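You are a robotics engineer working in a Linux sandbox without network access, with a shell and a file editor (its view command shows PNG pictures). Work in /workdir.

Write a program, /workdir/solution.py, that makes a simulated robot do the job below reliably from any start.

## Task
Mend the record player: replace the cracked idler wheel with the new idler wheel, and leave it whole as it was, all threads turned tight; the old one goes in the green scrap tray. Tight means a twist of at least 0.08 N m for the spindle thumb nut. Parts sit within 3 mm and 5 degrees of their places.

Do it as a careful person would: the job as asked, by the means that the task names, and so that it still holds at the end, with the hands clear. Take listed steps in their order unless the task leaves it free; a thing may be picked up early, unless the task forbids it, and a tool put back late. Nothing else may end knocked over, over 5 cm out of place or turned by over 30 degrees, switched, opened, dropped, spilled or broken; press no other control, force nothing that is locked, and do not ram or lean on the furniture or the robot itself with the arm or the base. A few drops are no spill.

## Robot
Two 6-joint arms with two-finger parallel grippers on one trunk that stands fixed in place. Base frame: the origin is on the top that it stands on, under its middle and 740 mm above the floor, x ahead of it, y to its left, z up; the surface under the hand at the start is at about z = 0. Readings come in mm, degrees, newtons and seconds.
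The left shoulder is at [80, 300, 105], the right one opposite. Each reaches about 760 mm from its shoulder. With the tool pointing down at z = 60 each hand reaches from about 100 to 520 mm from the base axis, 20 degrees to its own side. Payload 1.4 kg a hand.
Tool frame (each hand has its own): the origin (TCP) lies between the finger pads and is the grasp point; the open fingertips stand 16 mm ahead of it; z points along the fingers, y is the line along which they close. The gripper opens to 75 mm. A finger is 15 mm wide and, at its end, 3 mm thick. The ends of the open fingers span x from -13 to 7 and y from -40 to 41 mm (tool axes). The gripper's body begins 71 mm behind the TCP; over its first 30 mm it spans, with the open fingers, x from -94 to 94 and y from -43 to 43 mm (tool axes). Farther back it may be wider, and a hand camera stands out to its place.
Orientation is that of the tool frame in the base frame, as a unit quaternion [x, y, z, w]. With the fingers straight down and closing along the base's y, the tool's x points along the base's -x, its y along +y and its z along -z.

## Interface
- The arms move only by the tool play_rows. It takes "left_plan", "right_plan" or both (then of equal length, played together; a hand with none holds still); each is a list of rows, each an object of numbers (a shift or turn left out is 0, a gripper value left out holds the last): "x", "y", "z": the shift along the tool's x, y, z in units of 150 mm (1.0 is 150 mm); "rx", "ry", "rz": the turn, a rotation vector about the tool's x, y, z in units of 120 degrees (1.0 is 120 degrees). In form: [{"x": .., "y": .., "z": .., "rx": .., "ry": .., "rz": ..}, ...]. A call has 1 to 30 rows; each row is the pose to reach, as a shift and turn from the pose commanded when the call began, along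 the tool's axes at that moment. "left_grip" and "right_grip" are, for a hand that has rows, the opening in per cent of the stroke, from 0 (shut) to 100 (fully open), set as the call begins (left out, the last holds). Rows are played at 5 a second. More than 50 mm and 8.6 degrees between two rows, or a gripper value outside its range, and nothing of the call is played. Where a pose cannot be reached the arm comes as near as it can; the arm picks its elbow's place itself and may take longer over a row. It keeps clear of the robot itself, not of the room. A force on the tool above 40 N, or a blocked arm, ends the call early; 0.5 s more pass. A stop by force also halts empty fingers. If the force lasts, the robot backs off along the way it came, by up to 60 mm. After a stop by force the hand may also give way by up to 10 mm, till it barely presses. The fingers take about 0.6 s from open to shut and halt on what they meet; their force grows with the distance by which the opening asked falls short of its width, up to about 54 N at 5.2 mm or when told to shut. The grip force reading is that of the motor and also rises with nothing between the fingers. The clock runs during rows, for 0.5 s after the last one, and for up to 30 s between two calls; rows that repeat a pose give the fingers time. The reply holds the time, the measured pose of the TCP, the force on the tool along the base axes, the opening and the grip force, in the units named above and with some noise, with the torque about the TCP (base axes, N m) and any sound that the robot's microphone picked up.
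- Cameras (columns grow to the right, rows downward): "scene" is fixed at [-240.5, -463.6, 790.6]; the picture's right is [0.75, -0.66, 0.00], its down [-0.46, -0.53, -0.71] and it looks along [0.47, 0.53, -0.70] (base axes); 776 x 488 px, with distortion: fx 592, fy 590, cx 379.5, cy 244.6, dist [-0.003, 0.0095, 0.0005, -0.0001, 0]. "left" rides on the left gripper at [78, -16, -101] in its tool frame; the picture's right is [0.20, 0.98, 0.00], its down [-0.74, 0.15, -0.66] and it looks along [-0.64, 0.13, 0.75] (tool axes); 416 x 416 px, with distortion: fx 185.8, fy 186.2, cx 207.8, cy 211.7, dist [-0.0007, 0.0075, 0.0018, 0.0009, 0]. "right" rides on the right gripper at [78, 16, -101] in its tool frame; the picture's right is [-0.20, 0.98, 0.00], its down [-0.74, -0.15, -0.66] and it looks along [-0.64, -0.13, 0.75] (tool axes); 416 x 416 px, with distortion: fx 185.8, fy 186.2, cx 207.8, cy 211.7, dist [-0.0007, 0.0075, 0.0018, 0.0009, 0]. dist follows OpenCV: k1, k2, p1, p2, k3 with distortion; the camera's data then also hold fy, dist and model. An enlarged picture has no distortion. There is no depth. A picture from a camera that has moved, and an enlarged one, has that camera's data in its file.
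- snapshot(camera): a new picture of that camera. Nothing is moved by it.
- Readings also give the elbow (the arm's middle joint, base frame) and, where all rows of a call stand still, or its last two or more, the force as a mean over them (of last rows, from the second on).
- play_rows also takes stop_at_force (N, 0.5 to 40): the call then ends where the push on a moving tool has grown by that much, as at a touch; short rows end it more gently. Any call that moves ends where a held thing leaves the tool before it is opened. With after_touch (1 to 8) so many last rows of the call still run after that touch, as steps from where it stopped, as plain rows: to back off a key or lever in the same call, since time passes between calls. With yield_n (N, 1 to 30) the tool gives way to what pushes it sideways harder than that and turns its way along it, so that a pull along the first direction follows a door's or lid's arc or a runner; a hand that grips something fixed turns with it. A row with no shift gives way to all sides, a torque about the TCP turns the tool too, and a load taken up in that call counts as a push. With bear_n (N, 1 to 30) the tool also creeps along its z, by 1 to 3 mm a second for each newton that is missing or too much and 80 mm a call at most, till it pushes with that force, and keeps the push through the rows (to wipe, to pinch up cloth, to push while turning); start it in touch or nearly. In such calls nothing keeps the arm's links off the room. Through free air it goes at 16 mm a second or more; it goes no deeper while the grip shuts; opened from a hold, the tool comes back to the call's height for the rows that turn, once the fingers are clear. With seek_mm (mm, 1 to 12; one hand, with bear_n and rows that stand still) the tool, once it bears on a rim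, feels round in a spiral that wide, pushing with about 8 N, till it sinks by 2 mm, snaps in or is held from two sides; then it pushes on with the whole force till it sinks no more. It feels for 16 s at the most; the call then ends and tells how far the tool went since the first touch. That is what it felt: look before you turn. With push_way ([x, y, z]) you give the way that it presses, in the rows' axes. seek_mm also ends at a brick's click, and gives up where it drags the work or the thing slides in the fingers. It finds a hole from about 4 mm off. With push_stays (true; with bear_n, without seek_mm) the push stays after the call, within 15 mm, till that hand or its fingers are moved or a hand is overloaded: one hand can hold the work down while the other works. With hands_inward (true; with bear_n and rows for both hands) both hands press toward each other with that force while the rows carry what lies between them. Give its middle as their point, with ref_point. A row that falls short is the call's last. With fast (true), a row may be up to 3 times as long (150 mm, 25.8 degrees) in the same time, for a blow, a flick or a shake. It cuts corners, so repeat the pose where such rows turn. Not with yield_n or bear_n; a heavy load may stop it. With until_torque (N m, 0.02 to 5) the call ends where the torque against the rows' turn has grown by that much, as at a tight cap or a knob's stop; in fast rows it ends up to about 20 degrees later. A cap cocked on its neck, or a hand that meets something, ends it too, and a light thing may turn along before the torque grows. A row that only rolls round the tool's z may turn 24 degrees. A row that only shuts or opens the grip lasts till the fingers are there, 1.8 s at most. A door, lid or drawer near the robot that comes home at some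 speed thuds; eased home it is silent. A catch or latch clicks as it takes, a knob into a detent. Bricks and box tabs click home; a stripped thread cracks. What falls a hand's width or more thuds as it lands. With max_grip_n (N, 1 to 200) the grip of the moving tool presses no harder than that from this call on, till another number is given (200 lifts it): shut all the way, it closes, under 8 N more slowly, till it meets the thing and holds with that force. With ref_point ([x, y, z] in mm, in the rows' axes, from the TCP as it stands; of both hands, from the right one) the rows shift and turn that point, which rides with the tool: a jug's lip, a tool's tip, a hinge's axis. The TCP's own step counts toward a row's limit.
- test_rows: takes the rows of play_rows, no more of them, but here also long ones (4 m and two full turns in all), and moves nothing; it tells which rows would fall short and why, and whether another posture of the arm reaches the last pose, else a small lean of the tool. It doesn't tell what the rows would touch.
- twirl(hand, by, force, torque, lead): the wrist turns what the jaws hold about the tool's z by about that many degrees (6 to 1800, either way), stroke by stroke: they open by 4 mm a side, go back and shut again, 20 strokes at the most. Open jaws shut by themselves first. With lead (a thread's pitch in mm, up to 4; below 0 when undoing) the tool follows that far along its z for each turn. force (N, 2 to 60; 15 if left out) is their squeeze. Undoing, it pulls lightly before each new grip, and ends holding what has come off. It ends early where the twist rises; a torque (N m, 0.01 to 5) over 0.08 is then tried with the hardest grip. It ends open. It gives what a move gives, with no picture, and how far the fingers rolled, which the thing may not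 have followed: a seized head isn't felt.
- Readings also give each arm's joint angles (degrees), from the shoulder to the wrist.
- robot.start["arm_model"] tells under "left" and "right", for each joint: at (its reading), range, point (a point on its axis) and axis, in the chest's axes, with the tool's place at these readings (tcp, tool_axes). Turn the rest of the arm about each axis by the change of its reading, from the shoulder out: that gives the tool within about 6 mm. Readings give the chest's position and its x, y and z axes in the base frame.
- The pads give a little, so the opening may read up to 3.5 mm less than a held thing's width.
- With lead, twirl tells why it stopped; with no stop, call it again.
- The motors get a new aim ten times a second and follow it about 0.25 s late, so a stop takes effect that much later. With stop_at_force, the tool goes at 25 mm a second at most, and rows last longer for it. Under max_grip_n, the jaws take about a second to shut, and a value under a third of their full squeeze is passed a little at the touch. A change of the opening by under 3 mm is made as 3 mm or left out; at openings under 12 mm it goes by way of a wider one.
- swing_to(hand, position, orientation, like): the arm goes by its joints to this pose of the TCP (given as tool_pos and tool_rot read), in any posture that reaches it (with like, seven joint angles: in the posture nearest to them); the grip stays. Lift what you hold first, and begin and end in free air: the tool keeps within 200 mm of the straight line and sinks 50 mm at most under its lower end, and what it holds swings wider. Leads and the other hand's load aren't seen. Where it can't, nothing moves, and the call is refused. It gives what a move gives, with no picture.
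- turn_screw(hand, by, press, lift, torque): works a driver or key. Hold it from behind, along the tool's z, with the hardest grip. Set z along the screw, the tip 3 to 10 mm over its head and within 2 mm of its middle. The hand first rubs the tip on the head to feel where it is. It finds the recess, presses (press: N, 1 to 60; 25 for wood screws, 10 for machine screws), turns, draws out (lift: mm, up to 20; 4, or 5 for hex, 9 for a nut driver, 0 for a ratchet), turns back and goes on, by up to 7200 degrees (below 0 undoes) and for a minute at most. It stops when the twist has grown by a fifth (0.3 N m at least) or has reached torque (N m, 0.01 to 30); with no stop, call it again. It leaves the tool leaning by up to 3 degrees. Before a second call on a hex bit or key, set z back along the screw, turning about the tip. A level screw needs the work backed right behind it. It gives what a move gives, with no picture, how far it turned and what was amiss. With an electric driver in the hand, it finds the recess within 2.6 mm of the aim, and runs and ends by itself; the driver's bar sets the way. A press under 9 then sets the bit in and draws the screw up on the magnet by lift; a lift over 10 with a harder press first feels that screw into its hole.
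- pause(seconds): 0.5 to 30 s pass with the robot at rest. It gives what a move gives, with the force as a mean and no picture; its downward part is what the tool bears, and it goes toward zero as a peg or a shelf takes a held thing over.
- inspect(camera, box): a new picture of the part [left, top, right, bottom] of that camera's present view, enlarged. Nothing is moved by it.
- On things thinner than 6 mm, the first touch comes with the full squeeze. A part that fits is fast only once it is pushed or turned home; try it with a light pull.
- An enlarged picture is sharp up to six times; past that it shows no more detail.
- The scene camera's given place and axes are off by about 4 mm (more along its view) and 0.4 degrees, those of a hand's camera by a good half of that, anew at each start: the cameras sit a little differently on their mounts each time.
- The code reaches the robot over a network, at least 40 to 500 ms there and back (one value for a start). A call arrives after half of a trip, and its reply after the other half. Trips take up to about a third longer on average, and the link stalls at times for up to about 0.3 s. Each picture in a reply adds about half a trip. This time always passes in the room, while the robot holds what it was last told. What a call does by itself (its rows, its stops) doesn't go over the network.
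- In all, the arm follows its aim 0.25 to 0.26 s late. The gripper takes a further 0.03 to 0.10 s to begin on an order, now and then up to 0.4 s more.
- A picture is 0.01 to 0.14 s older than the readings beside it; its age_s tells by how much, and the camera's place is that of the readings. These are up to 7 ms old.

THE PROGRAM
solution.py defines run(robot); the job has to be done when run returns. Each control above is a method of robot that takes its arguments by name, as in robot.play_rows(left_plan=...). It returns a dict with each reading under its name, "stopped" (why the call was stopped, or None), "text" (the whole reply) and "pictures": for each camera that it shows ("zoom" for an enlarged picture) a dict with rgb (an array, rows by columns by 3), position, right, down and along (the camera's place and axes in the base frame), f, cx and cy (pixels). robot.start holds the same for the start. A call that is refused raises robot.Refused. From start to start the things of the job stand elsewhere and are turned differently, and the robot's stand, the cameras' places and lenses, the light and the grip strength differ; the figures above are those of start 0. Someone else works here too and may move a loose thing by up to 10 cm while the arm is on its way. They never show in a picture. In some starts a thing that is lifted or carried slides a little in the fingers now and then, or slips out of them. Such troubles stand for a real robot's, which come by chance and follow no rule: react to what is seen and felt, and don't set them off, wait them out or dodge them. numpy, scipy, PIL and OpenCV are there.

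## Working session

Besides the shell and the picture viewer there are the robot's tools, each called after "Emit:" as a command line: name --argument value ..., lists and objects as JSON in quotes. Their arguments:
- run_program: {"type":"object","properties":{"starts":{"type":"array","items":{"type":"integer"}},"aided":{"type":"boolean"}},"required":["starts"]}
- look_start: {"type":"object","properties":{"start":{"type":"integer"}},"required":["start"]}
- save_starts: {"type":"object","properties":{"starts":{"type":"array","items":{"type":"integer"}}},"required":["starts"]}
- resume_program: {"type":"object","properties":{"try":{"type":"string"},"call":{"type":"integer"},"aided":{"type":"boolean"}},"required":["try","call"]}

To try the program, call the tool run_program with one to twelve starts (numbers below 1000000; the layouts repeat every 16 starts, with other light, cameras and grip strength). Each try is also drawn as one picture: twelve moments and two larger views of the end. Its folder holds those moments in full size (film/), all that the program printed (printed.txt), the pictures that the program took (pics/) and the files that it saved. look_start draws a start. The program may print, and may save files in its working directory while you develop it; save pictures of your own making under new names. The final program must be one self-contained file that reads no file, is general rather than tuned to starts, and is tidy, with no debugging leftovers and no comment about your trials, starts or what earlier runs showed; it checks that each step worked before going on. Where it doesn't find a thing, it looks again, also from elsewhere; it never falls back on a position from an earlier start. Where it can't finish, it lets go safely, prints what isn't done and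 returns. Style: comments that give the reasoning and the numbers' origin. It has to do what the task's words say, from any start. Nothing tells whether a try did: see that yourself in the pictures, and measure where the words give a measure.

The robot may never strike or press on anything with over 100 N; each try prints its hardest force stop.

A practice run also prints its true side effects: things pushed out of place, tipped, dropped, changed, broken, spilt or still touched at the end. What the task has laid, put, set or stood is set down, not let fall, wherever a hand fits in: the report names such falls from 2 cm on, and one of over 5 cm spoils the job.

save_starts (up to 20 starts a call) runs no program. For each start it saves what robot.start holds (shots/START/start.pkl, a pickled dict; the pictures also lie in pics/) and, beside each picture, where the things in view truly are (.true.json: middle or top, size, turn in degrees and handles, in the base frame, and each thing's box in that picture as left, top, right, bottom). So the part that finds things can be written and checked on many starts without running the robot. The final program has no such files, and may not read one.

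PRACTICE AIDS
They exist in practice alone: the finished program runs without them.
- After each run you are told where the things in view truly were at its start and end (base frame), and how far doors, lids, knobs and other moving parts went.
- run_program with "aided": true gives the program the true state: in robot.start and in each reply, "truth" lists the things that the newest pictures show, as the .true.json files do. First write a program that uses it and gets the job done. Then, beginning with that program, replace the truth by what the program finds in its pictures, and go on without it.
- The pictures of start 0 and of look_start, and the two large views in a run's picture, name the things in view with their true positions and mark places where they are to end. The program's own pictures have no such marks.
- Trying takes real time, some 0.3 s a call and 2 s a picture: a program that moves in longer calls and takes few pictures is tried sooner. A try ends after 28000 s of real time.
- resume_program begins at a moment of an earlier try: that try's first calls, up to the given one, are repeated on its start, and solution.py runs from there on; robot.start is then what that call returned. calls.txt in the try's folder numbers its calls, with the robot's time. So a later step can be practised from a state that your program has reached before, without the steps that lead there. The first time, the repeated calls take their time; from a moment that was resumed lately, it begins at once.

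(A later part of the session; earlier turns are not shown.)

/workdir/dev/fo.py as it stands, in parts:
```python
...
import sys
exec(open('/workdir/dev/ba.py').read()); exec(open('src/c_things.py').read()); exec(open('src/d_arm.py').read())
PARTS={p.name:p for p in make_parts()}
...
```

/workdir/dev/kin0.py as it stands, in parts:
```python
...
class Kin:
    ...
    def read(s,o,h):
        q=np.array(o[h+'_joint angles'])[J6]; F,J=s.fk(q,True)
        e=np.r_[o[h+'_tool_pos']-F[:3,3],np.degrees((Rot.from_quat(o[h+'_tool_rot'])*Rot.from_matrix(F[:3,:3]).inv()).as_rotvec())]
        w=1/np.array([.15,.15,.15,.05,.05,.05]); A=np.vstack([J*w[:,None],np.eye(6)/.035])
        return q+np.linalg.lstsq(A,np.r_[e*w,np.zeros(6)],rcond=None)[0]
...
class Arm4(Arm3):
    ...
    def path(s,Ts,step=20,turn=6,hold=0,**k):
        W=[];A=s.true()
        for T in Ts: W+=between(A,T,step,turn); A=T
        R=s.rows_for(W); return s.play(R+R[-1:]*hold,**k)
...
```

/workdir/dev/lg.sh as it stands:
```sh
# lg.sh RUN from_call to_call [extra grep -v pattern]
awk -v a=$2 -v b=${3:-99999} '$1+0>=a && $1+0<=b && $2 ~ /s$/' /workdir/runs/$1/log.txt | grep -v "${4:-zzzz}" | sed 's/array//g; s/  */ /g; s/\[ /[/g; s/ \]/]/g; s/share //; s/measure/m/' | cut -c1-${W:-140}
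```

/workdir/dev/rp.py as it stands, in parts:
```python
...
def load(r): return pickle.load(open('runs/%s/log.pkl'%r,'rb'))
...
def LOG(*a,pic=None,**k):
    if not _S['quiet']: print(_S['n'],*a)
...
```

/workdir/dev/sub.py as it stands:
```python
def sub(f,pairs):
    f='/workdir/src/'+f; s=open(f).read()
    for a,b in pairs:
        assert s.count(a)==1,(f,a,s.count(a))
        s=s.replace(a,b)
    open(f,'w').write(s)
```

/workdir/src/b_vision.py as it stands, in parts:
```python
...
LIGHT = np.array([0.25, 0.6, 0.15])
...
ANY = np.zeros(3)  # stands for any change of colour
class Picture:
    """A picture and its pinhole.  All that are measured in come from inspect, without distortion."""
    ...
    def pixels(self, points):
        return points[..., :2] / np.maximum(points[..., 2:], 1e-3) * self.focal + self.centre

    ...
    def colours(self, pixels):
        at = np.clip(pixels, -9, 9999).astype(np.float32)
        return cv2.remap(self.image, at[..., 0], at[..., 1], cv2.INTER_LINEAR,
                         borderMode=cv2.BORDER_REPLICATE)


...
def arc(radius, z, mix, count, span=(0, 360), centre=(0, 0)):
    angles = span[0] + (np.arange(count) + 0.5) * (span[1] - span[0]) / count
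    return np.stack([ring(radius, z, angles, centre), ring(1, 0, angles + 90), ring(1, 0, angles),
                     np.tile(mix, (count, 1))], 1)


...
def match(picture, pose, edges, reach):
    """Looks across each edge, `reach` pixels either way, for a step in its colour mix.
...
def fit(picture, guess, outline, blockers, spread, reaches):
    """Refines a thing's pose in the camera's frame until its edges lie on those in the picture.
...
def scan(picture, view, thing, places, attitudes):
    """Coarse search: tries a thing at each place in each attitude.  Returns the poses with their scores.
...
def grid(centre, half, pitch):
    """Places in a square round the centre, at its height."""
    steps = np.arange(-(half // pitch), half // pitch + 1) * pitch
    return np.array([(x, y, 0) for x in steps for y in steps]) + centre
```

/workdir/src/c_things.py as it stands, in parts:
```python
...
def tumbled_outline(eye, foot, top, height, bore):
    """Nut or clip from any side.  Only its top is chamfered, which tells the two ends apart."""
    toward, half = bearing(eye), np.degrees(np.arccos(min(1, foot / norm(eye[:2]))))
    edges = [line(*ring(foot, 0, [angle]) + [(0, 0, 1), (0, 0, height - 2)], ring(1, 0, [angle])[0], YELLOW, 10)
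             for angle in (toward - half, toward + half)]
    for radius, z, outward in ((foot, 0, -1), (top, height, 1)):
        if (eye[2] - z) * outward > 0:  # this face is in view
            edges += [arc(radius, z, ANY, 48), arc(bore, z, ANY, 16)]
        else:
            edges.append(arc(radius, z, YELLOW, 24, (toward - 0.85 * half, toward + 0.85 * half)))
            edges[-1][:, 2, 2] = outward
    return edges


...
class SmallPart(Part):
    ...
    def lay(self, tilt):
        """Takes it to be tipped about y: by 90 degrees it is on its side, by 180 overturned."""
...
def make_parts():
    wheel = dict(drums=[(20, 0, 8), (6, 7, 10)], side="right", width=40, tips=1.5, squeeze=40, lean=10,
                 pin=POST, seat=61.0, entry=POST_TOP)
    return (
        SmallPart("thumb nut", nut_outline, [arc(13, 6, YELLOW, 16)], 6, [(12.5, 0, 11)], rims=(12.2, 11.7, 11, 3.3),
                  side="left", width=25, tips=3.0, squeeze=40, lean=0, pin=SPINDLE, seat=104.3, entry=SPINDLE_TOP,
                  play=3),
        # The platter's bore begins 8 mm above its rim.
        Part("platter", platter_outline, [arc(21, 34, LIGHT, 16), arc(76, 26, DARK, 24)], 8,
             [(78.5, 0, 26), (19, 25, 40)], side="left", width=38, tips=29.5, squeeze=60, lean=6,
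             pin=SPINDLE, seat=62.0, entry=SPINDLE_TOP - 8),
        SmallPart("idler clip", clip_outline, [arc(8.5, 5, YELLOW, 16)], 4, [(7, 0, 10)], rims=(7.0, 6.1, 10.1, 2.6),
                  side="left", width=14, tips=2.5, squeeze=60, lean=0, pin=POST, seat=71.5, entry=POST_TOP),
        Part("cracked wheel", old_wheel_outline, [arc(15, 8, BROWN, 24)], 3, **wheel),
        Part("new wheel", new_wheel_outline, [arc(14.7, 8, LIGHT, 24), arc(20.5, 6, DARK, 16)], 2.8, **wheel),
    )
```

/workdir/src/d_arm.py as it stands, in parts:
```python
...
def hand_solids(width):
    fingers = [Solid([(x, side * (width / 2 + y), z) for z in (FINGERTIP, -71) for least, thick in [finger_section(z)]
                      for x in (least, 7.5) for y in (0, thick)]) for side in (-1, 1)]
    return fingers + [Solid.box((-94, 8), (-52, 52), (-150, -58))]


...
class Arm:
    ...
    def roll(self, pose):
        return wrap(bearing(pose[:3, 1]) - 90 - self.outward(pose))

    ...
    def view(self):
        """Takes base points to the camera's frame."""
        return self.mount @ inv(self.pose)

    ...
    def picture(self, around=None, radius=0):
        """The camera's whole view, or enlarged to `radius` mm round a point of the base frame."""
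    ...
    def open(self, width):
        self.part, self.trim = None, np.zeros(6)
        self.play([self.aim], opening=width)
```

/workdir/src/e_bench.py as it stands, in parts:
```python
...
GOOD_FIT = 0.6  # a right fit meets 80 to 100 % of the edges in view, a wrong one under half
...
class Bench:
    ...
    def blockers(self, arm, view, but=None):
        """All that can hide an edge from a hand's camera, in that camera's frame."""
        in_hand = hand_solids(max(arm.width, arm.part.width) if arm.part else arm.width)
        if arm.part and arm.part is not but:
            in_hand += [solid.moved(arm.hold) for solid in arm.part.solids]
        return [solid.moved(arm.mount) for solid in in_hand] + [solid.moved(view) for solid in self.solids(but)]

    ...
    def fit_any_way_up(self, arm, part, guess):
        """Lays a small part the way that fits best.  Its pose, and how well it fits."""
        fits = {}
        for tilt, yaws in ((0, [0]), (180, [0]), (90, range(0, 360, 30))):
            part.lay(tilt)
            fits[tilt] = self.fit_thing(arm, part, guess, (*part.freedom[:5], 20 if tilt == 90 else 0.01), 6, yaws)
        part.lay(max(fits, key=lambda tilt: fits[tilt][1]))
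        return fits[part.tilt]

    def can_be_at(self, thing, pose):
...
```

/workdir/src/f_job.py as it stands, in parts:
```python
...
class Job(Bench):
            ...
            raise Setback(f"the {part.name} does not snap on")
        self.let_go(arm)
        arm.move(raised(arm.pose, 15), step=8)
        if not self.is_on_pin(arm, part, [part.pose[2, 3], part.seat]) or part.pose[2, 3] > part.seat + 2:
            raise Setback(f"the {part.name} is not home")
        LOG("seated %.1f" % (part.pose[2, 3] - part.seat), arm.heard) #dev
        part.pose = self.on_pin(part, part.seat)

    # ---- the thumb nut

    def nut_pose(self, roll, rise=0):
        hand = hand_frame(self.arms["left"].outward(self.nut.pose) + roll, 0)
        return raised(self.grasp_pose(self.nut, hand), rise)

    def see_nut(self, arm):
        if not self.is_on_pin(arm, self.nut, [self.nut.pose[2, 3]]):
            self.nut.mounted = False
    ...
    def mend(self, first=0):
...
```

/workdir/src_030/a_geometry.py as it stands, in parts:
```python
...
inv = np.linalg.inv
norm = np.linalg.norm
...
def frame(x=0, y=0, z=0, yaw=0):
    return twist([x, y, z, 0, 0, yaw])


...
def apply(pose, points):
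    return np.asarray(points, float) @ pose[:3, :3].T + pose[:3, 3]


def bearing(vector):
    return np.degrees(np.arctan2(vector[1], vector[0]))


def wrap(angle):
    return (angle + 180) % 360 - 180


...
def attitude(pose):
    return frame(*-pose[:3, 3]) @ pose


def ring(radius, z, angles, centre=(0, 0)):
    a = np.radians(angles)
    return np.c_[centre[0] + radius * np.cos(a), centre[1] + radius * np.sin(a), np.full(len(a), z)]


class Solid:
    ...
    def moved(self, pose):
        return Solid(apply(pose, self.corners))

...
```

```bash
cd /workdir && W=150 sh dev/lg.sh 032_start116 402 999 "player\|find\|snapshot\|  hold\| hold\|lifted" | sed 's/thumb nut/N/; s/np.float64//' | head -110
```

```text
403 0s turn 0 slope 0 room 12.0 10
406 402s m N 1e-06 0.93 [-0.97 -0.13 -0.13 0.05 0.21 0.]
406 402s found N [329.27 226.68 -0.] slope 0.0
407 402s turn -52 slope 38 room -20.2 10
409 408s m N 1e-06 0.95 [0.89 -0.39 -0.55 0.02 0.63 0.]
411 410s m N 1e-06 0.97 [-0.25 -1.45 0.1 -0.05 0.11 0.]
413 411s m N 1e-06 0.96 [-0.06 -0.09 0.03 -0.03 0.04 0.]
413 411s reach [1.14 0.15 0.74 -0.18 -0.12 -0.02]
414 413s shut N 22.3
415 413s m N 1e-06 0.90 [-0.43 -1.58 -0.01 0.17 0.2 -0.]
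416 415s tip -38.0 -104.0351576509974 [0.62 0. 0.79] [-0.62 -0. -0.79]
417 415s turn 68 slope 38 room 10.8 10
420 425s press 6.5 behind 5.4 load z -1.1 None [0.1, 0.8, 5.1]
424 428s truth N [([301.0, 280.0, 12.0], 90, 154.0)]
427 435s m N 0.24 [0.79 -0.06 1.01 -0.03 -0.04 -0.]
428 435s m N 180 0.23 [-0.14 0.68 2.61 0. 0.12 -0.]
429 435s m N 90 0.78 [-0.83 0.66 -1.67 -0.03 0.06 65.45]
431 439s m N 0.33 [0.9 0.93 0.39 -0.02 -0.04 0.]
432 439s m N 180 0.24 [3.08 0.22 2.33 0.01 0.07 0.]
433 439s m N 90 0.81 [2.65 1.6 -1.56 -0.07 0.12 65.24]
433 439s VIEW N 90 (([290.1 , 283.98, -1.67]), (65.45444274958231))
436 444s m N 0.19 [1.03 1.96 0.53 -0.01 -0.03 0.]
437 444s m N 180 0.11 [0.81 1.08 -0.51 0.01 -0.02 -0.]
438 444s m N 90 0.84 [0.47 -0.89 -1.33 -0.04 0.07 65.5]
438 444s VIEW N 90 (([289.91, 285.44, -1.33]), (65.5024613567015))
441 448s m N 0.27 [-1.03 -0.13 -0.28 0.01 0. 0.]
442 448s m N 180 0.23 [1.49 -1.26 0.05 0.08 0.08 -0.]
443 448s m N 90 0.69 [-0.47 -1.93 -0. 0. -0. 64.69]
444 448s m N 0.18 [2.21 4.7 -0.22 -0.03 -0.01 -0.]
445 448s m N 180 0.09 [1.45 3.91 0.21 -0.02 -0.01 -0.]
446 448s m N 90 0.24 [0.94 6.18 0.32 -0.01 -0.04 3.65]
447 448s m N 0.14 [-1.01 1.29 0.02 -0. -0.02 0.]
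448 448s m N 180 0.08 [-0.41 0.81 -0.36 0. -0.04 -0.]
449 448s m N 90 0.17 [0.92 3.01 0.18 0.01 0. -76.22]
451 454s m N 0.29 [5.53 5.33 -1.18 -0.01 0.14 0.]
452 454s m N 180 0.31 [5.71 4.96 -1.07 -0.05 -0.04 0.]
453 454s m N 90 0.81 [0.5 2.59 0.26 -0.01 0.01 66.46]
453 454s VIEW N 90 (([288.97, 284.39, -0.]), (64.69106004222371))
456 459s m N 0.31 [-2.16 2.81 -0.58 -0.01 -0.02 0.]
457 459s m N 180 0.27 [-0.51 2.33 0.04 0. 0.05 -0.]
458 459s m N 90 0.69 [-1.81 -0.09 -0.97 0.02 -0.03 65.35]
459 459s m N 0.11 [-0.76 1.14 0.17 -0.01 -0. 0.]
460 459s m N 180 0.07 [6.37 2.12 -0.34 0.01 -0. 0.]
461 459s m N 90 0.40 [-0.75 3.92 0.49 -0.07 0.15 4.56]
462 459s m N 0.19 [2.32 2.79 -0.22 -0.01 0. 0.]
463 459s m N 180 0.26 [-2.24 3.04 0.03 0.01 -0.01 0.]
464 459s m N 90 0.23 [-2.28 1.41 0.04 0.01 0. -83.5]
464 459s VIEW N 90 (([289.13, 284.73, -0.97]), (65.35337442114077))
465 459s turn 0 slope 0 room 12.0 10
468 467s m N 0.23 [-0.64 -1.29 -0.4 0.01 0.02 -0.]
469 467s m N 180 0.16 [0.47 -0.53 0.73 0.06 0.06 -0.]
470 467s m N 90 0.81 [-1.23 -1.68 0.18 -0.01 0.02 65.45]
470 467s found N [289.7 283.14 0.] slope 90.0
471 467s turn 70 slope 0 room -7.2 10
473 474s m N 90 0.84 [0.29 -0.74 0.18 0.31 -0.14 -0.]
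475 475s m N 90 0.81 [0.25 -0.78 -0.25 0.33 -0.15 -0.]
477 477s m N 90 0.81 [0.22 -0.45 0.18 0.19 -0.08 -0.]
477 477s reach [0.09 -0.26 0.56 0.14 -0.35 -0.08]
478 478s shut N 22.4
479 478s m N 90 0.79 [0.09 0.73 -0.36 0.02 -0.01 -0.]
480 480s tip -38.0 -52.023370963625325 [1. 0. 0.] [-1. -0. -0.]
481 480s turn 79 slope 38 room 10.7 10
484 486s press 6.5 behind 6.6 load z 0.1 None [0.0, 1.4, 5.9]
488 490s truth N [([302.0, 282.0, 6.0], 180, -129.0)]
491 497s m N 0.77 [-1.69 0.39 8.15 -0.24 -0.08 -0.]
492 497s m N 180 0.62 [-0.86 -1.5 1.4 -0.11 0.02 -0.]
493 497s m N 90 0.37 [-1.01 -1.06 -1.02 -0.02 -0.07 -31.98]
495 501s m N 0.76 [2.79 10.38 3.44 -0.16 0.13 -0.]
496 501s m N 180 0.14 [3.24 5.34 -0.15 -0.02 -0.04 -0.]
497 501s m N 90 0.26 [1.28 7.17 0.34 -0.01 0.01 25.5]
497 501s VIEW N 0 (([290.02, 288.24, 8.15]), (0.0001703305460377545))
500 505s m N 0.69 [-1.22 -0.21 6.41 -0.01 -0.13 0.]
501 505s m N 180 0.69 [0.25 -0.72 -0.62 -0.37 0.01 -0.]
502 505s m N 90 0.36 [0.98 -0.41 -1.85 0. -0.09 -3.68]
503 505s m N 0.00 [0. -0. 0. -0. -0. 0.]
504 505s m N 180 0.00 [0. -0. 0. -0. -0. 0.]
505 505s m N 90 0.00 [0. -0. 0. -0. -0. 0.]
506 505s m N 0.00 [0. 0. 0. -0. -0. 0.]
507 505s m N 180 0.00 [0. 0. 0. -0. -0. 0.]
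508 505s m N 90 0.00 [0. 0. 0. -0. -0. 0.]
508 505s VIEW N 180 (([291.11, 286.23, -0.62]), (-0.00019245071320061645))
511 511s m N 0.78 [-2.45 -1.7 5.1 0.11 -0.13 0.]
512 511s m N 180 0.73 [-1.94 -1.23 2.89 -0.02 0.17 -0.]
513 511s m N 90 0.35 [-3.11 -2.07 0.98 -0.22 -0.06 -150.44]
515 515s m N 0.82 [0.56 8.04 2.96 0.22 0.06 0.]
516 515s m N 180 0.72 [0.43 8.42 2.13 -0.03 0.1 0.]
517 515s m N 90 0.32 [-2.12 4.19 1.51 0.01 0.01 -64.25]
517 515s VIEW N 0 (([287.55, 285.29, 5.1]), (-8.458069942925206e-05))
520 519s m N 0.67 [-0.51 -3.31 7.29 0.33 -0.02 0.]
521 519s m N 180 0.68 [-0.18 -1.41 2.14 0.06 -0.14 -0.]
522 519s m N 90 0.38 [-0.16 1.09 -2.23 -0.09 0.09 87.97]
523 519s m N 0.09 [2.06 -4.07 -0.28 0. 0. -0.]
524 519s m N 180 0.07 [1.79 -3.6 -0.25 0. 0. -0.]
525 519s m N 90 0.24 [-1.68 -1.21 -0.02 -0. -0. 179.29]
526 519s m N 0.28 [-1.85 -3.05 0.01 0.03 0. -0.]
527 519s m N 180 0.27 [-0.65 -2.36 -0.17 0.01 -0.03 0.]
528 519s m N 90 0.31 [-2.85 0.12 -0.14 -0. -0.01 -13.03]
528 519s VIEW N 180 (([289.59, 285.2 , 2.14]), (-7.51859717875756e-05))
528 519s === CHECKPOINT flipped N
529 519s turn 0 slope 0 room 12.0 10
532 527s m N 0.74 [-2.94 -0.51 5.62 0.07 -0.22 -0.]
533 527s m N 180 0.68 [-1.5 -0.38 1.15 -0.17 0.09 0.]
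534 527s m N 90 0.35 [-1.38 -0.21 -1.66 0. 0.06 0.48]
535 527s m N 0.74 [-11.51 -1.48 5.18 0.08 -0.17 0.]
536 527s m N 180 0.30 [-7.58 -1.09 -0.3 -0.01 -0.01 -0.]
537 527s m N 90 0.27 [-8.06 -3.39 0.26 -0.08 0.04 115.06]
538 527s m N 0.16 [0.05 -2.21 0.07 -0. 0.02 -0.]
539 527s m N 180 0.12 [0.62 -1.78 0.03 -0.01 -0.04 -0.]
540 527s m N 90 0.30 [-2.19 -0.5 -0.66 0. -0.11 2.]
540 527s found N [288.11 284.9 0.] slope 0.0
```

```bash
cd /workdir && cat > /tmp/crop.py <<'E'
import sys,pickle,cv2,numpy as np
ims=[]
for a in sys.argv[2:]:
    r,cs=a.split(':'); L=pickle.load(open('/workdir/runs/%s/log.pkl'%r,'rb'))
    for c in cs.split(','):
        p=L['calls'][int(c)][2]['pictures']['zoom']; im=p['rgb']; f=[f for f in L['fits'] if f['call']==int(c)][-1]; T=f['T']; P=T[:3,3]+T[:3,2]*6
        u,v=P[:2]/P[2]*p['f']+[p['cx'],p['cy']]; h=19*p['f']/P[2]
        M=np.array([[190/h,0,190-u*190/h],[0,190/h,190-v*190/h]]); im=cv2.warpAffine(im,M,(380,380),flags=cv2.INTER_CUBIC)
        cv2.putText(im,r[:3]+':'+c,(4,16),0,.5,(255,255,0)); ims.append(im)
n=int(sys.argv[1]); ims+=[ims[0]*0]*(-len(ims)%n)
cv2.imwrite('/workdir/m1.png',np.vstack([np.hstack(ims[i:i+n]) for i in range(0,len(ims),n)])[...,::-1])
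E
cp /tmp/crop.py dev/crop.py; python3 dev/crop.py 4 032_start116:491,500,511,515,429,438,443,453,406 031_start116:338,360,365
```

```text
(no output)
```

View /workdir/m1.png

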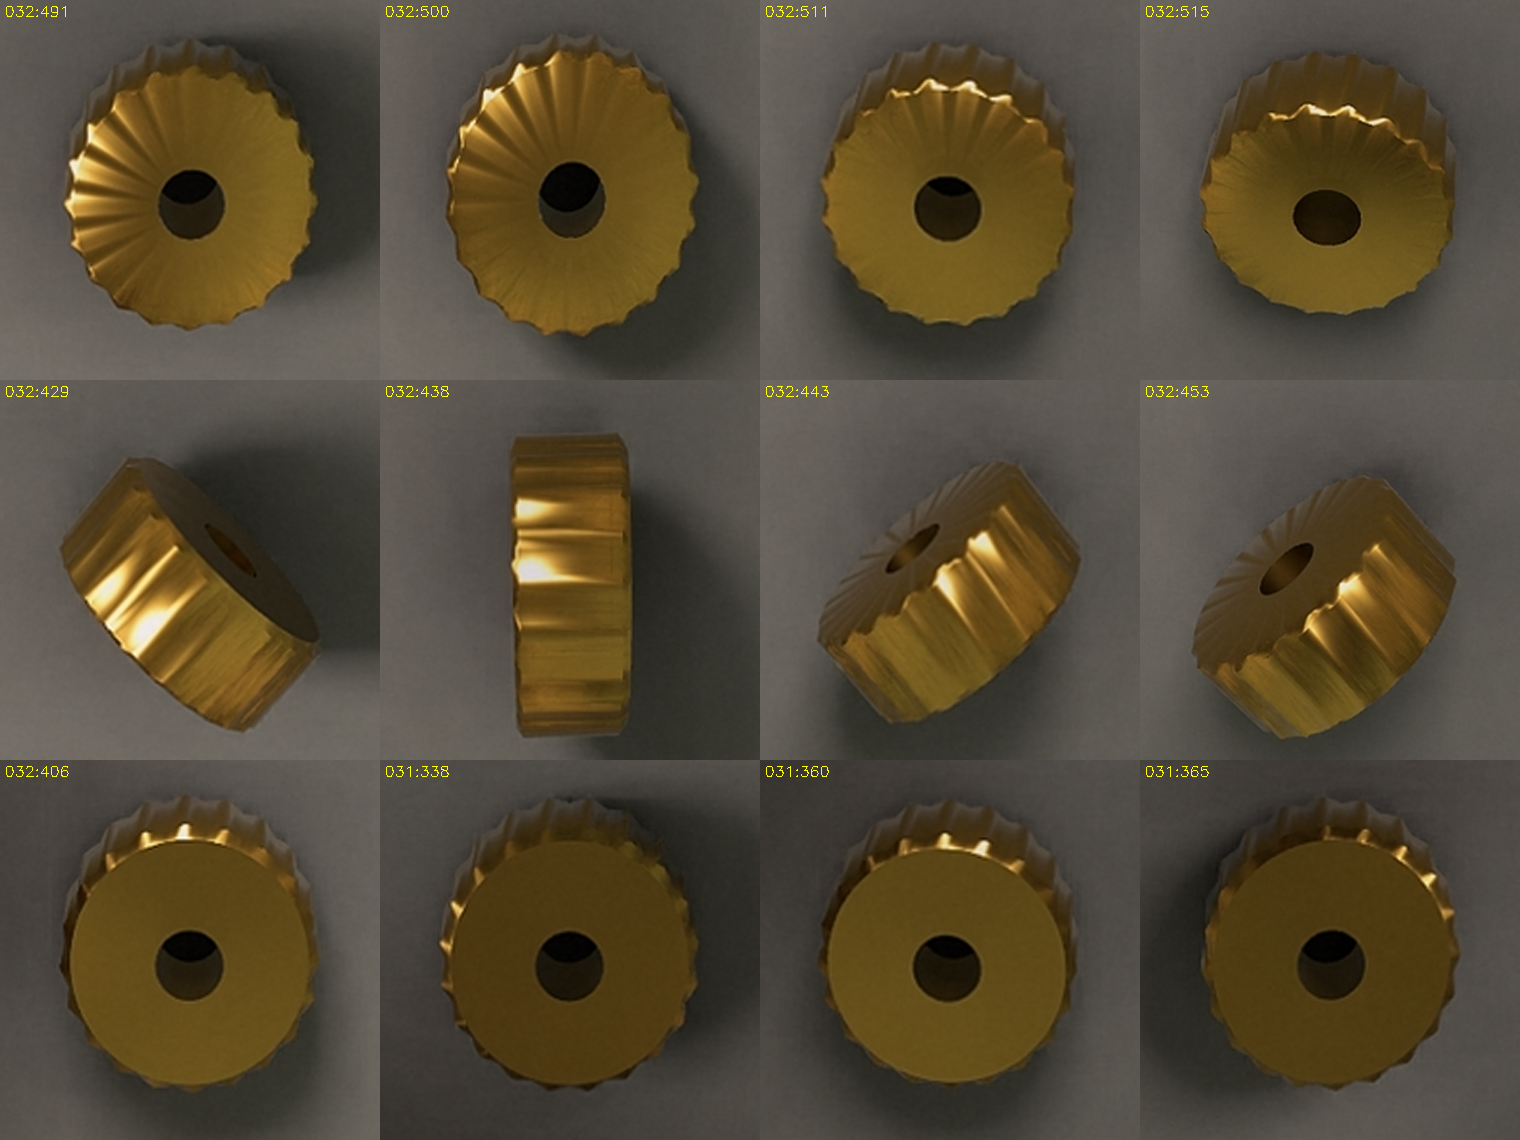

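```bash
cd /workdir && cat > dev/t_crisp.py <<'E'
exec(open('/workdir/dev/rp.py').read())
import pickle,os
cache='/tmp/crisp.pkl'
if not os.path.exists(cache):
    S=[]
    for r in sorted(os.listdir('runs')):
        if r[:3] not in ('028','029','030','031','032','033','034','035') : continue
        L=load(r); txt=open('runs/%s/log.txt'%r).read().split('\n')
        finds={int(l.split()[0]) for l in txt if ' find ' in l}
        for f in L['fits']:
            if f.get('name') in ('thumb nut','idler clip') and not f['held'] and not f.get('tilt',0)>1:
                o=L['calls'][f['call']][2]; w=(inv(f['view'])@f['T'])[:3,3]
                t=[t for t in o.get('truth',[]) if f['name'] in t['name']]
                tilt=t[0]['tilt'] if t else (0 if r[:3]=='029' else None)
                if t and norm(np.array(t[0]['centre'][:2])-w[:2])>25: continue
                if tilt is None or f['T'][2,3]<140 or 20<tilt<160 or f['T'][2,3]>300: continue
                if f['call']-1 in finds or r[:3] in ('031','032'): S.append((r,f['call'],f['name'],tilt,f['T'],o['pictures']['zoom']))
    pickle.dump(S,open(cache,'wb'))
S=pickle.load(open(cache,'rb'))
P={p.name:p for p in make_parts()}
for name,rads,z,bore in (('thumb nut',(11.7,),11,3.3),('idler clip',(5.6,5.8,6.0),10.1,2.6)):
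  for rad in rads:
   for reaches in ((4,3,2),(3,2,1.5)):
    res={0:[],1:[]}
    for r,c,n,tilt,T,shot in S:
        if n!=name: continue
        p=Picture(shot); mm=T[2,3]/p.focal[0]
        seen,sh=fit(p,T,lambda e:[arc(rad,z,ANY,72),arc(bore,z,ANY,24)],[],(1,1,3,.5,.5,.01),reaches)
        found,normal,st=match(p,seen,arc(rad,z,ANY,72),reaches[-1]); miss=np.abs(((p.pixels(apply(seen,arc(rad,z,ANY,72)[:,0]))-found)*normal).sum(1))*mm
        res[int(tilt>90)].append((round(sh,2),round(float(np.mean((miss<.1)&(st>0))),2)))
    print(name,rad,reaches)
    for k in (0,1):
        a=np.array(res[k]); print('  ',k,len(a),np.sort(a[:,0])[[0,1,2,len(a)//2,-3,-2,-1]],np.sort(a[:,1])[[0,1,2,len(a)//2,-3,-2,-1]])
E
python3 dev/t_crisp.py
```

```text
thumb nut 11.7 (4, 3, 2)
   0 56 [0.14 0.17 0.54 0.88 0.98 0.98 1.  ] [0.06 0.07 0.43 0.76 0.94 0.97 1.  ]
   1 12 [0.62 0.62 0.65 0.69 0.73 0.77 0.78] [0.32 0.38 0.38 0.42 0.43 0.44 0.46]
thumb nut 11.7 (3, 2, 1.5)
   0 56 [0.15 0.16 0.56 0.88 0.98 0.99 1.  ] [0.06 0.06 0.43 0.76 0.97 0.97 1.  ]
   1 12 [0.6  0.62 0.65 0.7  0.72 0.76 0.77] [0.31 0.36 0.39 0.42 0.43 0.44 0.46]
idler clip 5.6 (4, 3, 2)
   0 46 [0.14 0.17 0.22 0.34 0.93 0.94 0.96] [0.   0.   0.   0.   0.54 0.72 0.92]
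   1 11 [0.16 0.22 0.25 0.25 0.25 0.25 0.25] [0.   0.   0.   0.   0.   0.   0.15]
idler clip 5.6 (3, 2, 1.5)
   0 46 [0.15 0.18 0.27 0.35 0.55 0.61 0.62] [0.   0.   0.22 0.28 0.36 0.43 0.56]
   1 11 [0.17 0.17 0.25 0.25 0.25 0.25 0.25] [0. 0. 0. 0. 0. 0. 0.]
idler clip 5.8 (4, 3, 2)
   0 46 [0.24 0.7  0.74 0.94 0.97 0.97 0.98] [0.21 0.61 0.64 0.9  0.96 0.96 0.96]
   1 11 [0.17 0.22 0.25 0.25 0.25 0.25 0.25] [0.   0.   0.   0.   0.   0.   0.18]
idler clip 5.8 (3, 2, 1.5)
   0 46 [0.25 0.4  0.71 0.94 0.97 0.97 0.98] [0.18 0.29 0.57 0.9  0.96 0.96 0.96]
   1 11 [0.17 0.24 0.25 0.25 0.25 0.25 0.25] [0.   0.   0.   0.   0.   0.   0.17]
idler clip 6.0 (4, 3, 2)
   0 46 [0.25 0.89 0.9  0.94 0.97 0.98 0.98] [0.24 0.76 0.83 0.92 0.96 0.96 0.96]
   1 11 [0.14 0.17 0.17 0.19 0.21 0.22 0.25] [0.   0.   0.1  0.18 0.18 0.18 0.18]
idler clip 6.0 (3, 2, 1.5)
   0 46 [0.26 0.89 0.9  0.94 0.97 0.97 0.98] [0.21 0.76 0.83 0.92 0.96 0.96 0.96]
   1 11 [0.17 0.18 0.18 0.19 0.22 0.25 0.25] [0.   0.   0.   0.18 0.18 0.18 0.18]
```

```bash
cd /workdir && cat > dev/t_even.py <<'E'
exec(open('/workdir/dev/t_crisp.py').read().split("P={p.name")[0])
for name,rad,z,bore,rr in (('thumb nut',11.7,11,3.3,(10.5,11)),('idler clip',5.9,10.1,2.6,(5.2,6.3))):
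    rows=[]
    for r,c,n,tilt,T,shot in S:
        if n!=name: continue
        p=Picture(shot); mm=T[2,3]/p.focal[0]
        seen,sh=fit(p,T,lambda e:[arc(rad,z,ANY,72),arc(bore,z,ANY,24)],[],(1,1,3,.5,.5,.01),(4,3,2))
        E=arc(rad,z,ANY,72); out=[]
        for reach in (2,1):
            found,normal,st=match(p,seen,E,reach); miss=np.abs(((p.pixels(apply(seen,E[:,0]))-found)*normal).sum(1))*mm
            out.append(np.mean((miss<.1)&(st>0)))
        for q in rr:
            col=p.colours(p.pixels(apply(seen,ring(q,z,range(0,360,3))))[None])[0]@LIGHT; out.append(100*col.std()/col.mean())
        rows.append((tilt>90,r[:3]+r[9:],c,sh,*out))
    rows.sort(key=lambda x:(x[0],x[4]))
    for x in [x for x in rows if not x[0]][:14]+[x for x in rows if x[0]]: print(name,x[:3],np.array(x[3:]))
    print('upright max', np.sort(np.array([x[3:] for x in rows if not x[0] and x[3]>.5]),0)[-3:])
E
python3 dev/t_even.py
```

```text
thumb nut (False, '02873', 531) [ 0.17  0.06  0.06 36.86 34.55]
thumb nut (False, '02873', 556) [ 0.14  0.07  0.07 33.41 37.24]
thumb nut (False, '030119', 345) [0.54 0.43 0.43 3.93 4.78]
thumb nut (False, '030123', 440) [0.72 0.49 0.5  7.52 7.83]
thumb nut (False, '02867', 549) [0.7  0.5  0.5  1.52 2.49]
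thumb nut (False, '029111', 334) [0.68 0.5  0.51 5.39 5.4 ]
thumb nut (False, '030125', 404) [0.71 0.51 0.51 3.62 3.72]
thumb nut (False, '02864', 440) [0.69 0.53 0.53 4.07 4.1 ]
thumb nut (False, '02864', 461) [0.7  0.53 0.54 3.62 3.52]
thumb nut (False, '029100', 418) [0.7  0.53 0.53 2.46 2.67]
thumb nut (False, '02864', 417) [0.74 0.54 0.57 3.81 4.49]
thumb nut (False, '02878', 112) [0.74 0.54 0.54 6.67 7.18]
thumb nut (False, '029112', 336) [0.73 0.57 0.57 5.63 5.81]
thumb nut (False, '029101', 322) [0.77 0.58 0.58 4.92 5.02]
thumb nut (True, '032116', 520) [ 0.68  0.32  0.32 20.68 25.02]
thumb nut (True, '032116', 500) [ 0.73  0.38  0.4  20.9  24.66]
thumb nut (True, '032116', 535) [ 0.77  0.38  0.38 11.54 12.67]
thumb nut (True, '032116', 491) [ 0.69  0.42  0.43 30.14 33.1 ]
thumb nut (True, '032116', 532) [ 0.71  0.42  0.42 11.46 12.49]
thumb nut (True, '032116', 543) [ 0.68  0.42  0.42 17.21 16.22]
thumb nut (True, '032116', 549) [ 0.62  0.42  0.42 45.69 46.73]
thumb nut (True, '032116', 511) [ 0.78  0.43  0.43 11.27 11.85]
thumb nut (True, '032116', 515) [ 0.71  0.43  0.43 20.75 19.73]
thumb nut (True, '032116', 545) [ 0.62  0.43  0.43 24.01 23.18]
thumb nut (True, '032116', 547) [ 0.65  0.44  0.46 28.79 28.58]
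thumb nut (True, '032116', 495) [ 0.69  0.46  0.47 22.59 24.62]
upright max [[ 0.98  0.94  0.97 38.63 38.68]
 [ 0.98  0.97  0.97 42.6  42.83]
 [ 1.    1.    1.   43.54 43.77]]
idler clip (False, '02865', 436) [ 0.24  0.24  0.24 10.45 27.69]
idler clip (False, '031116', 421) [ 0.75  0.69  0.69  0.73 12.06]
idler clip (False, '031116', 424) [0.79 0.74 0.74 7.26 8.73]
idler clip (False, '031116', 427) [ 0.82  0.78  0.78  7.58 16.3 ]
idler clip (False, '02871', 167) [ 0.9   0.82  0.82  0.6  37.33]
idler clip (False, '031116', 394) [ 0.9   0.82  0.82  0.84 27.22]
idler clip (False, '02865', 177) [ 0.9   0.83  0.83  1.04 26.05]
idler clip (False, '02865', 403) [ 0.91  0.85  0.85  0.7  25.6 ]
idler clip (False, '030116', 339) [ 0.9   0.85  0.85  0.68 28.04]
idler clip (False, '029112', 261) [ 0.91  0.86  0.86  0.44 29.27]
idler clip (False, '030115', 225) [ 0.9   0.86  0.86  0.44 24.42]
idler clip (False, '030119', 276) [ 0.91  0.88  0.88  0.67 32.62]
idler clip (False, '031116', 415) [ 0.92  0.88  0.88  0.74 27.38]
idler clip (False, '02873', 417) [ 0.92  0.89  0.89  0.34 43.1 ]
idler clip (True, '02867', 439) [0.17 0.   0.   1.32 1.55]
idler clip (True, '02867', 454) [0.25 0.   0.   1.38 1.38]
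idler clip (True, '02867', 472) [0.25 0.   0.   1.45 1.52]
idler clip (True, '02867', 170) [0.15 0.14 0.14 0.55 7.44]
idler clip (True, '02867', 182) [0.16 0.14 0.14 0.6  5.77]
idler clip (True, '02867', 370) [0.17 0.15 0.15 0.38 7.91]
idler clip (True, '02867', 388) [0.2  0.15 0.15 0.38 7.38]
idler clip (True, '02867', 332) [0.19 0.17 0.17 0.86 9.82]
idler clip (True, '02867', 344) [0.18 0.18 0.18 0.88 9.32]
idler clip (True, '02867', 406) [0.21 0.18 0.18 0.43 7.95]
idler clip (True, '02871', 201) [0.22 0.18 0.18 0.76 6.15]
upright max [[ 0.97  0.96  0.96  1.2  33.91]
 [ 0.97  0.96  0.96  7.26 37.33]
 [ 0.98  0.96  0.96  7.58 43.1 ]]
```

```bash
cd /workdir && cat > dev/t_even.py <<'E'
exec(open('/workdir/dev/t_crisp.py').read().split("P={p.name")[0])
name,rad,z,bore='thumb nut',11.7,11,3.3
rows=[]
for r,c,n,tilt,T,shot in S:
    if n!=name: continue
    p=Picture(shot); mm=T[2,3]/p.focal[0]
    seen,sh=fit(p,T,nut_outline,[],(1,1,3,.5,.5,.01),(4,3,2)); out=[]
    if sh<.5: continue
    for q in (10,10.8):
        col=np.log(p.colours(p.pixels(apply(seen,ring(q,z,range(0,360,3))))[None])[0]@LIGHT+6); h=np.abs(col-(np.roll(col,3)+np.roll(col,-3))/2)
        out+=[100*h.mean(),100*np.median(h)]
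    col=np.log(p.colours(p.pixels(apply(seen,ring(10.8,z,range(0,360,3))))[None])[0]@LIGHT+6); col2=np.log(p.colours(p.pixels(apply(seen,ring(5,z,range(0,360,3))))[None])[0]@LIGHT+6)
    out.append(100*np.median(np.abs(col-col2)))
    rows.append((tilt>90,r[:3]+r[9:],c,sh,*out))
rows.sort(key=lambda x:(x[0],-x[6]))
for x in [x for x in rows if not x[0]][:9]+[x for x in rows if x[0]]: print(name,x[:3],np.array(x[3:]))
E
python3 dev/t_even.py
```

```text
thumb nut (False, '032116', 415) [ 0.84  1.51  1.19  1.82  1.51 14.6 ]
thumb nut (False, '029110', 333) [0.86 1.61 1.53 1.65 1.44 1.78]
thumb nut (False, '02865', 111) [0.9  1.46 1.36 1.61 1.46 1.32]
thumb nut (False, '031116', 382) [1.   1.05 0.93 1.59 1.34 6.93]
thumb nut (False, '030117', 320) [0.88 1.35 1.07 1.52 1.22 1.69]
thumb nut (False, '02864', 440) [0.69 1.65 1.34 1.51 1.36 1.41]
thumb nut (False, '02864', 417) [0.74 1.47 1.19 1.5  1.33 2.2 ]
thumb nut (False, '032116', 411) [0.98 1.34 0.96 1.46 1.   7.85]
thumb nut (False, '030121', 369) [0.84 1.46 1.09 1.44 1.19 2.18]
thumb nut (True, '032116', 491) [ 0.69 13.41  3.17 15.54  3.72 10.48]
thumb nut (True, '032116', 495) [ 0.69 11.47  5.74 14.84  7.69 35.77]
thumb nut (True, '032116', 520) [ 0.68  9.83  3.58 12.64  4.94 16.93]
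thumb nut (True, '032116', 500) [ 0.73  9.85  3.03 11.83  3.01 12.75]
thumb nut (True, '032116', 549) [ 0.62  8.6   6.69 11.4   7.4  31.36]
thumb nut (True, '032116', 547) [ 0.65  6.1   4.26  8.07  5.22 16.99]
thumb nut (True, '032116', 545) [ 0.62  5.96  3.89  7.63  4.55 19.34]
thumb nut (True, '032116', 543) [ 0.68  5.02  3.1   6.56  3.54 20.67]
thumb nut (True, '032116', 535) [0.77 5.41 2.04 6.53 2.26 4.76]
thumb nut (True, '032116', 532) [0.71 5.1  1.58 6.43 2.02 4.58]
thumb nut (True, '032116', 511) [0.78 3.98 1.46 5.34 1.95 3.61]
thumb nut (True, '032116', 515) [0.71 3.31 1.58 4.94 2.3  6.02]
```

```bash
cd /workdir && python3 - <<'E'
exec(open('/workdir/dev/sub.py').read())
sub('c_things.py',[
('''        if (eye[2] - z) * outward > 0:  # this face is in view
            edges += [arc(radius, z, ANY, 48), arc(bore, z, ANY, 16)]
''','''        facing = (eye[2] - z) * outward / norm(eye)
        if facing > 0.1:  # the more of a face is in view, the more its crisp bore counts
            edges += [arc(radius, z, ANY, 40), arc(bore, z, ANY, int(60 * facing))]
'''),
('''rims=(7.0, 6.1, 10.1, 2.6)''','''rims=(7.0, 5.9, 10.1, 2.6)'''),
])
sub('e_bench.py',[
('''        part.lay(max(fits, key=lambda tilt: fits[tilt][1]))
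        return fits[part.tilt]
''','''        tilt = max(fits, key=lambda tilt: fits[tilt][1])
        if tilt != 90 and fits[tilt][1] > GOOD_FIT:
            tilt = 0 if self.shows_its_top(arm, part, fits[0][0]) else 180
        part.lay(tilt)
        return fits[tilt]

    def shows_its_top(self, arm, part, pose):
        """The top is a plain round face.  The clip's underside is wider, and the nut's is rippled."""
        picture, (_, top, height, bore) = arm.picture(apply(pose, (0, 0, 5)), part.radius + 10), part.rims
        seen, share = fit(picture, arm.view @ pose, lambda eye: [arc(top, height, ANY, 72), arc(bore, height, ANY, 24)],
                          self.blockers(arm, arm.view, but=part), (1, 1, 3, 0.5, 0.5, 0.01), (4, 3, 2))
        # The ripples are 18 degrees apart and change the shade by 5 % or more; the grain makes under 2 %.
        samples = picture.pixels(apply(seen, ring(0.92 * top, height, range(0, 360, 9))))
        shade = np.log(picture.colours(samples[None])[0] @ LIGHT + 6)
        LOG("  top? %.2f %.3f" % (share, np.abs(np.diff(shade, 2)).mean() / 2)) #dev
        return share > 0.5 and np.abs(np.diff(shade, 2)).mean() / 2 < 0.03
'''),
])
E
cat > dev/t_tum.py <<'E'
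exec(open('/workdir/dev/rp.py').read())
P={p.name:p for p in make_parts()}
def refit(L,f,tilt,yaws,guess=None):
    part=P[f['name']]; part.lay(tilt); p=Picture(L['calls'][f['call']][2]['pictures']['zoom']); view=f['view']; guess=f.get('guess',inv(view)@f['T']) if guess is None else guess
    mm=apply(view,guess[:3,3])[2]/p.focal[0]; bl=[s.moved(f['mount']) for s in hand_solids(f['w'])]
    starts=[guess]+[q for q,_ in scan(p,view,part,grid(guess[:3,3],6,max(1,part.gap/4)),[attitude(guess)])[:1]]
    reaches=np.maximum(np.array([3,2,1.3,1,1])/mm,3); spread=np.multiply((10,10,4,1,1,20 if tilt==90 else .01),mm/.4)
    R=[fit(p,view@s@frame(yaw=y),part.outline,bl,spread,reaches) for s in starts for y in yaws]
    seen,sh=max(R,key=lambda x:x[1]); w=inv(view)@seen
    other=max([x[1] for x in R if abs(wrap(bearing((inv(view)@x[0])[:3,0])-bearing(w[:3,0])))>90],default=0)
    return '%.2f/%.2f z%.0f y%.0f'%(sh,other,w[2,3],bearing(w[:3,0]))
for a in sys.argv[1:]:
    r,cs=a.split(':'); L=load(r)
    for c in cs.split(','):
        f=[f for f in L['fits'] if f['call']==int(c)][-1]; g=f.get('guess',inv(f['view'])@f['T']); g=frame(*g[:3,3])
        print(r,c,' | '.join(refit(L,f,t,y,g) for t,y in ((0,[0]),(180,[0]),(90,range(0,360,30)))))
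E
python3 dev/t_tum.py 032_start116:429,433,438,443,453,458,470,477,492,501,512,516,521,533,545,549 028_start66:115 028_start78:388 028_start67:170,332,439,472,476,485 028_start71:201
```

```text
032_start116 429 0.30/0.00 z1 y0 | 0.27/0.00 z3 y0 | 0.81/0.76 z-2 y67
032_start116 433 0.35/0.00 z2 y0 | 0.31/0.00 z-1 y-0 | 0.81/0.79 z-2 y65
032_start116 438 0.22/0.00 z1 y0 | 0.20/0.00 z0 y0 | 0.85/0.82 z-1 y66
032_start116 443 0.28/0.00 z-1 y0 | 0.24/0.00 z0 y0 | 0.67/0.66 z0 y65
032_start116 453 0.24/0.00 z-1 y-0 | 0.31/0.00 z-2 y0 | 0.81/0.70 z0 y66
032_start116 458 0.29/0.00 z-1 y0 | 0.29/0.00 z0 y-0 | 0.72/0.67 z-1 y65
032_start116 470 0.23/0.00 z-0 y0 | 0.32/0.00 z0 y0 | 0.80/0.80 z-0 y65
032_start116 477 0.35/0.00 z1 y0 | 0.29/0.00 z6 y-0 | 0.79/0.70 z0 y65
032_start116 492 0.75/0.00 z8 y0 | 0.76/0.00 z2 y-0 | 0.38/0.35 z-0 y-4
032_start116 501 0.70/0.00 z6 y0 | 0.80/0.00 z-0 y-0 | 0.34/0.34 z-1 y117
032_start116 512 0.80/0.00 z5 y-0 | 0.71/0.00 z1 y0 | 0.36/0.33 z-1 y93
032_start116 516 0.82/0.00 z3 y0 | 0.70/0.00 z0 y-0 | 0.36/0.33 z-0 y44
032_start116 521 0.70/0.00 z8 y-0 | 0.81/0.00 z2 y-0 | 0.40/0.36 z-1 y65
032_start116 533 0.75/0.00 z5 y-0 | 0.79/0.00 z1 y-0 | 0.36/0.32 z-1 y179
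032_start116 545 0.81/0.00 z0 y0 | 0.62/0.00 z-1 y-0 | 0.41/0.41 z-1 y97
032_start116 549 0.85/0.00 z-0 y0 | 0.77/0.00 z-2 y-0 | 0.38/0.37 z-3 y-93
028_start66 115 0.28/0.00 z56 y-0 | 0.28/0.00 z57 y-0 | 0.91/0.79 z59 y-102
028_start78 388 0.28/0.00 z68 y0 | 0.41/0.00 z72 y0 | 0.99/0.56 z70 y-48
028_start67 170 0.85/0.00 z64 y-0 | 0.79/0.00 z63 y-0 | 0.47/0.39 z63 y-47
028_start67 332 0.83/0.00 z63 y-0 | 0.79/0.00 z63 y-0 | 0.48/0.40 z63 y-49
028_start67 439 0.83/0.00 z74 y-0 | 0.80/0.00 z75 y-0 | 0.53/0.38 z74 y-55
028_start67 472 0.89/0.00 z74 y-0 | 0.78/0.00 z75 y-0 | 0.58/0.42 z73 y-46
028_start67 476 0.64/0.00 z71 y-0 | 0.77/0.00 z74 y-0 | 0.43/0.41 z69 y28
028_start67 485 0.76/0.00 z70 y-0 | 0.80/0.00 z73 y-0 | 0.62/0.51 z72 y-59
028_start71 201 0.85/0.00 z59 y-0 | 0.91/0.00 z61 y0 | 0.57/0.55 z59 y141
```

```bash
cd /workdir && cat > /tmp/t.py <<'E'
import sys; sys.argv=sys.argv[:1]
exec(open('/workdir/dev/t_tum.py').read())
A=load('032_start116'); B=load('028_start67')
def go(L,cs,tilt,yaws):
    out=[]
    for c in cs:
        f=[f for f in L['fits'] if f['call']==c][-1]; g=frame(*(inv(f['view'])@f['T'])[:3,3]); g[2,3]=f['guess'][2,3] if 'guess' in f else g[2,3]; out.append(refit(L,f,tilt,yaws,g).split(' z')[0].replace('/0.00','').replace('0.','.'))
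    return ' '.join(out)
for foot in (11.9,12.1,12.3):
    P['thumb nut'].rims=(foot,11.7,11,3.3); print(foot,go(A,(492,501,512,516,521,533,545,547,549),180,[0]),'|',go(A,(429,433,438,443,453,458,470),90,[65,245]))
for foot in (6.8,7.0):
  for bore in (2.6,2.75):
    P['idler clip'].rims=(foot,5.9,10.1,bore); print(foot,bore,go(B,(170,332,439,472,476,479,482,485),180,[0]))
E
python3 /tmp/t.py
```

```text
11.9 .73 .77 .73 .79 .71 .74 .77 .74 .84 | .77/.69 .90/.82 .81/.79 .67/.66 .73/.72 .63/.61 .71/.70
12.1 .74 .80 .71 .71 .77 .76 .71 .70 .83 | .81/.74 .88/.85 .78/.76 .66/.60 .73/.69 .68/.61 .81/.78
12.3 .78 .80 .73 .70 .81 .73 .71 .76 .72 | .81/.74 .79/.75 .93/.85 .69/.65 .80/.70 .81/.71 .77/.73
6.8 2.6 .78 .81 .83 .83 .81 .88 .85 .87
6.8 2.75 .78 .87 .86 .77 .78 .87 .83 .81
7.0 2.6 .79 .79 .80 .78 .77 .84 .81 .80
7.0 2.75 .79 .80 .79 .79 .77 .79 .80 .78
```

```bash
cd /workdir && sed -i 's/rims=(12.2, 11.7, 11, 3.3)/rims=(12.3, 11.7, 11, 3.3)/; s/rims=(7.0, 5.9, 10.1, 2.6)/rims=(6.8, 5.9, 10.1, 2.65)/' src/c_things.py && cat > dev/x11.py <<'E'
def EXPERIMENT(job,tag):
    job.nut.may_have_tumbled=True; job.mend(9)
E
sh dev/mk.sh 032_start116 528 x11.py; head -c 300 runs/032_start116/calls.txt; wc -l runs/032_start116/calls.txt
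```

```text
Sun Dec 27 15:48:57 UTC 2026
1 1.2 s swing_to
2 2.0 s play_rows
3 2.1 s inspect
4 3.5 s swing_to
5 4.3 s play_rows
6 4.4 s inspect
7 4.7 s inspect
8 5.3 s test_rows
9 8.2 s play_rows
10 8.3 s inspect
11 11.9 s play_rows
12 12.1 s inspect
13 17.9 s play_rows
14 18.0 s inspect
15 23.1 s play_rows
16 23.3 s test_rows
17 27.5 s pla559 runs/032_start116/calls.txt
```

Emit:
resume_program --try "032_start116" --call 528 --aided true

```text
start 116: the program ran to its end; ended at 754 s after 198 calls; force stops 0; side effects: none; picture: runs/033_start116/film.png
truly, at the start (base frame, mm): portable record player middle [249.0, 72.0, 56.0], turned -103.0 degrees; new idler wheel middle [152.0, -244.0, 5.0], turned -78.0 degrees; turntable platter middle [260.0, 103.0, 82.0], turned -103.0 degrees; spindle thumb nut middle [260.0, 103.0, 108.0], turned -103.0 degrees; scrap top [263.0, -175.0, 4.0], turned -90.0 degrees; tent card middle [428.0, -400.0, 25.0], turned -90.0 degrees; green scrap tray middle [263.0, -175.0, 11.0], turned -90.0 degrees; finished oil lamp middle [448.0, -520.0, 111.0], turned -120.0 degrees; shade ring middle [208.0, -390.0, 5.0], turned -70.0 degrees; leaflet middle [501.0, -5.0, 133.0], turned -91.0 degrees; china lamp font middle [178.0, -580.0, 48.0], turned -90.0 degrees; lamp burner middle [81.0, -446.0, 20.0], turned 50.0 degrees
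truly, at the end (base frame, mm): portable record player middle [249.0, 73.0, 56.0], turned -103.0 degrees; turntable platter middle [260.0, 103.0, 82.0], turned -104.0 degrees; spindle thumb nut middle [260.0, 103.0, 108.0], turned 62.0 degrees; cracked idler wheel middle [255.0, -178.0, 9.0], turned -149.0 degrees; scrap top [263.0, -175.0, 4.0], turned -90.0 degrees; shade ring middle [208.0, -390.0, 5.0], turned -70.0 degrees; green scrap tray middle [263.0, -175.0, 11.0], turned -90.0 degrees; tent card middle [428.0, -400.0, 25.0], turned -90.0 degrees; lamp burner middle [81.0, -446.0, 20.0], turned 50.0 degrees; finished oil lamp middle [448.0, -520.0, 111.0], turned -120.0 degrees; china lamp font middle [178.0, -580.0, 48.0], turned -90.0 degrees; leaflet middle [501.0, -5.0, 133.0], turned -91.0 degrees
The record player is mended.
```

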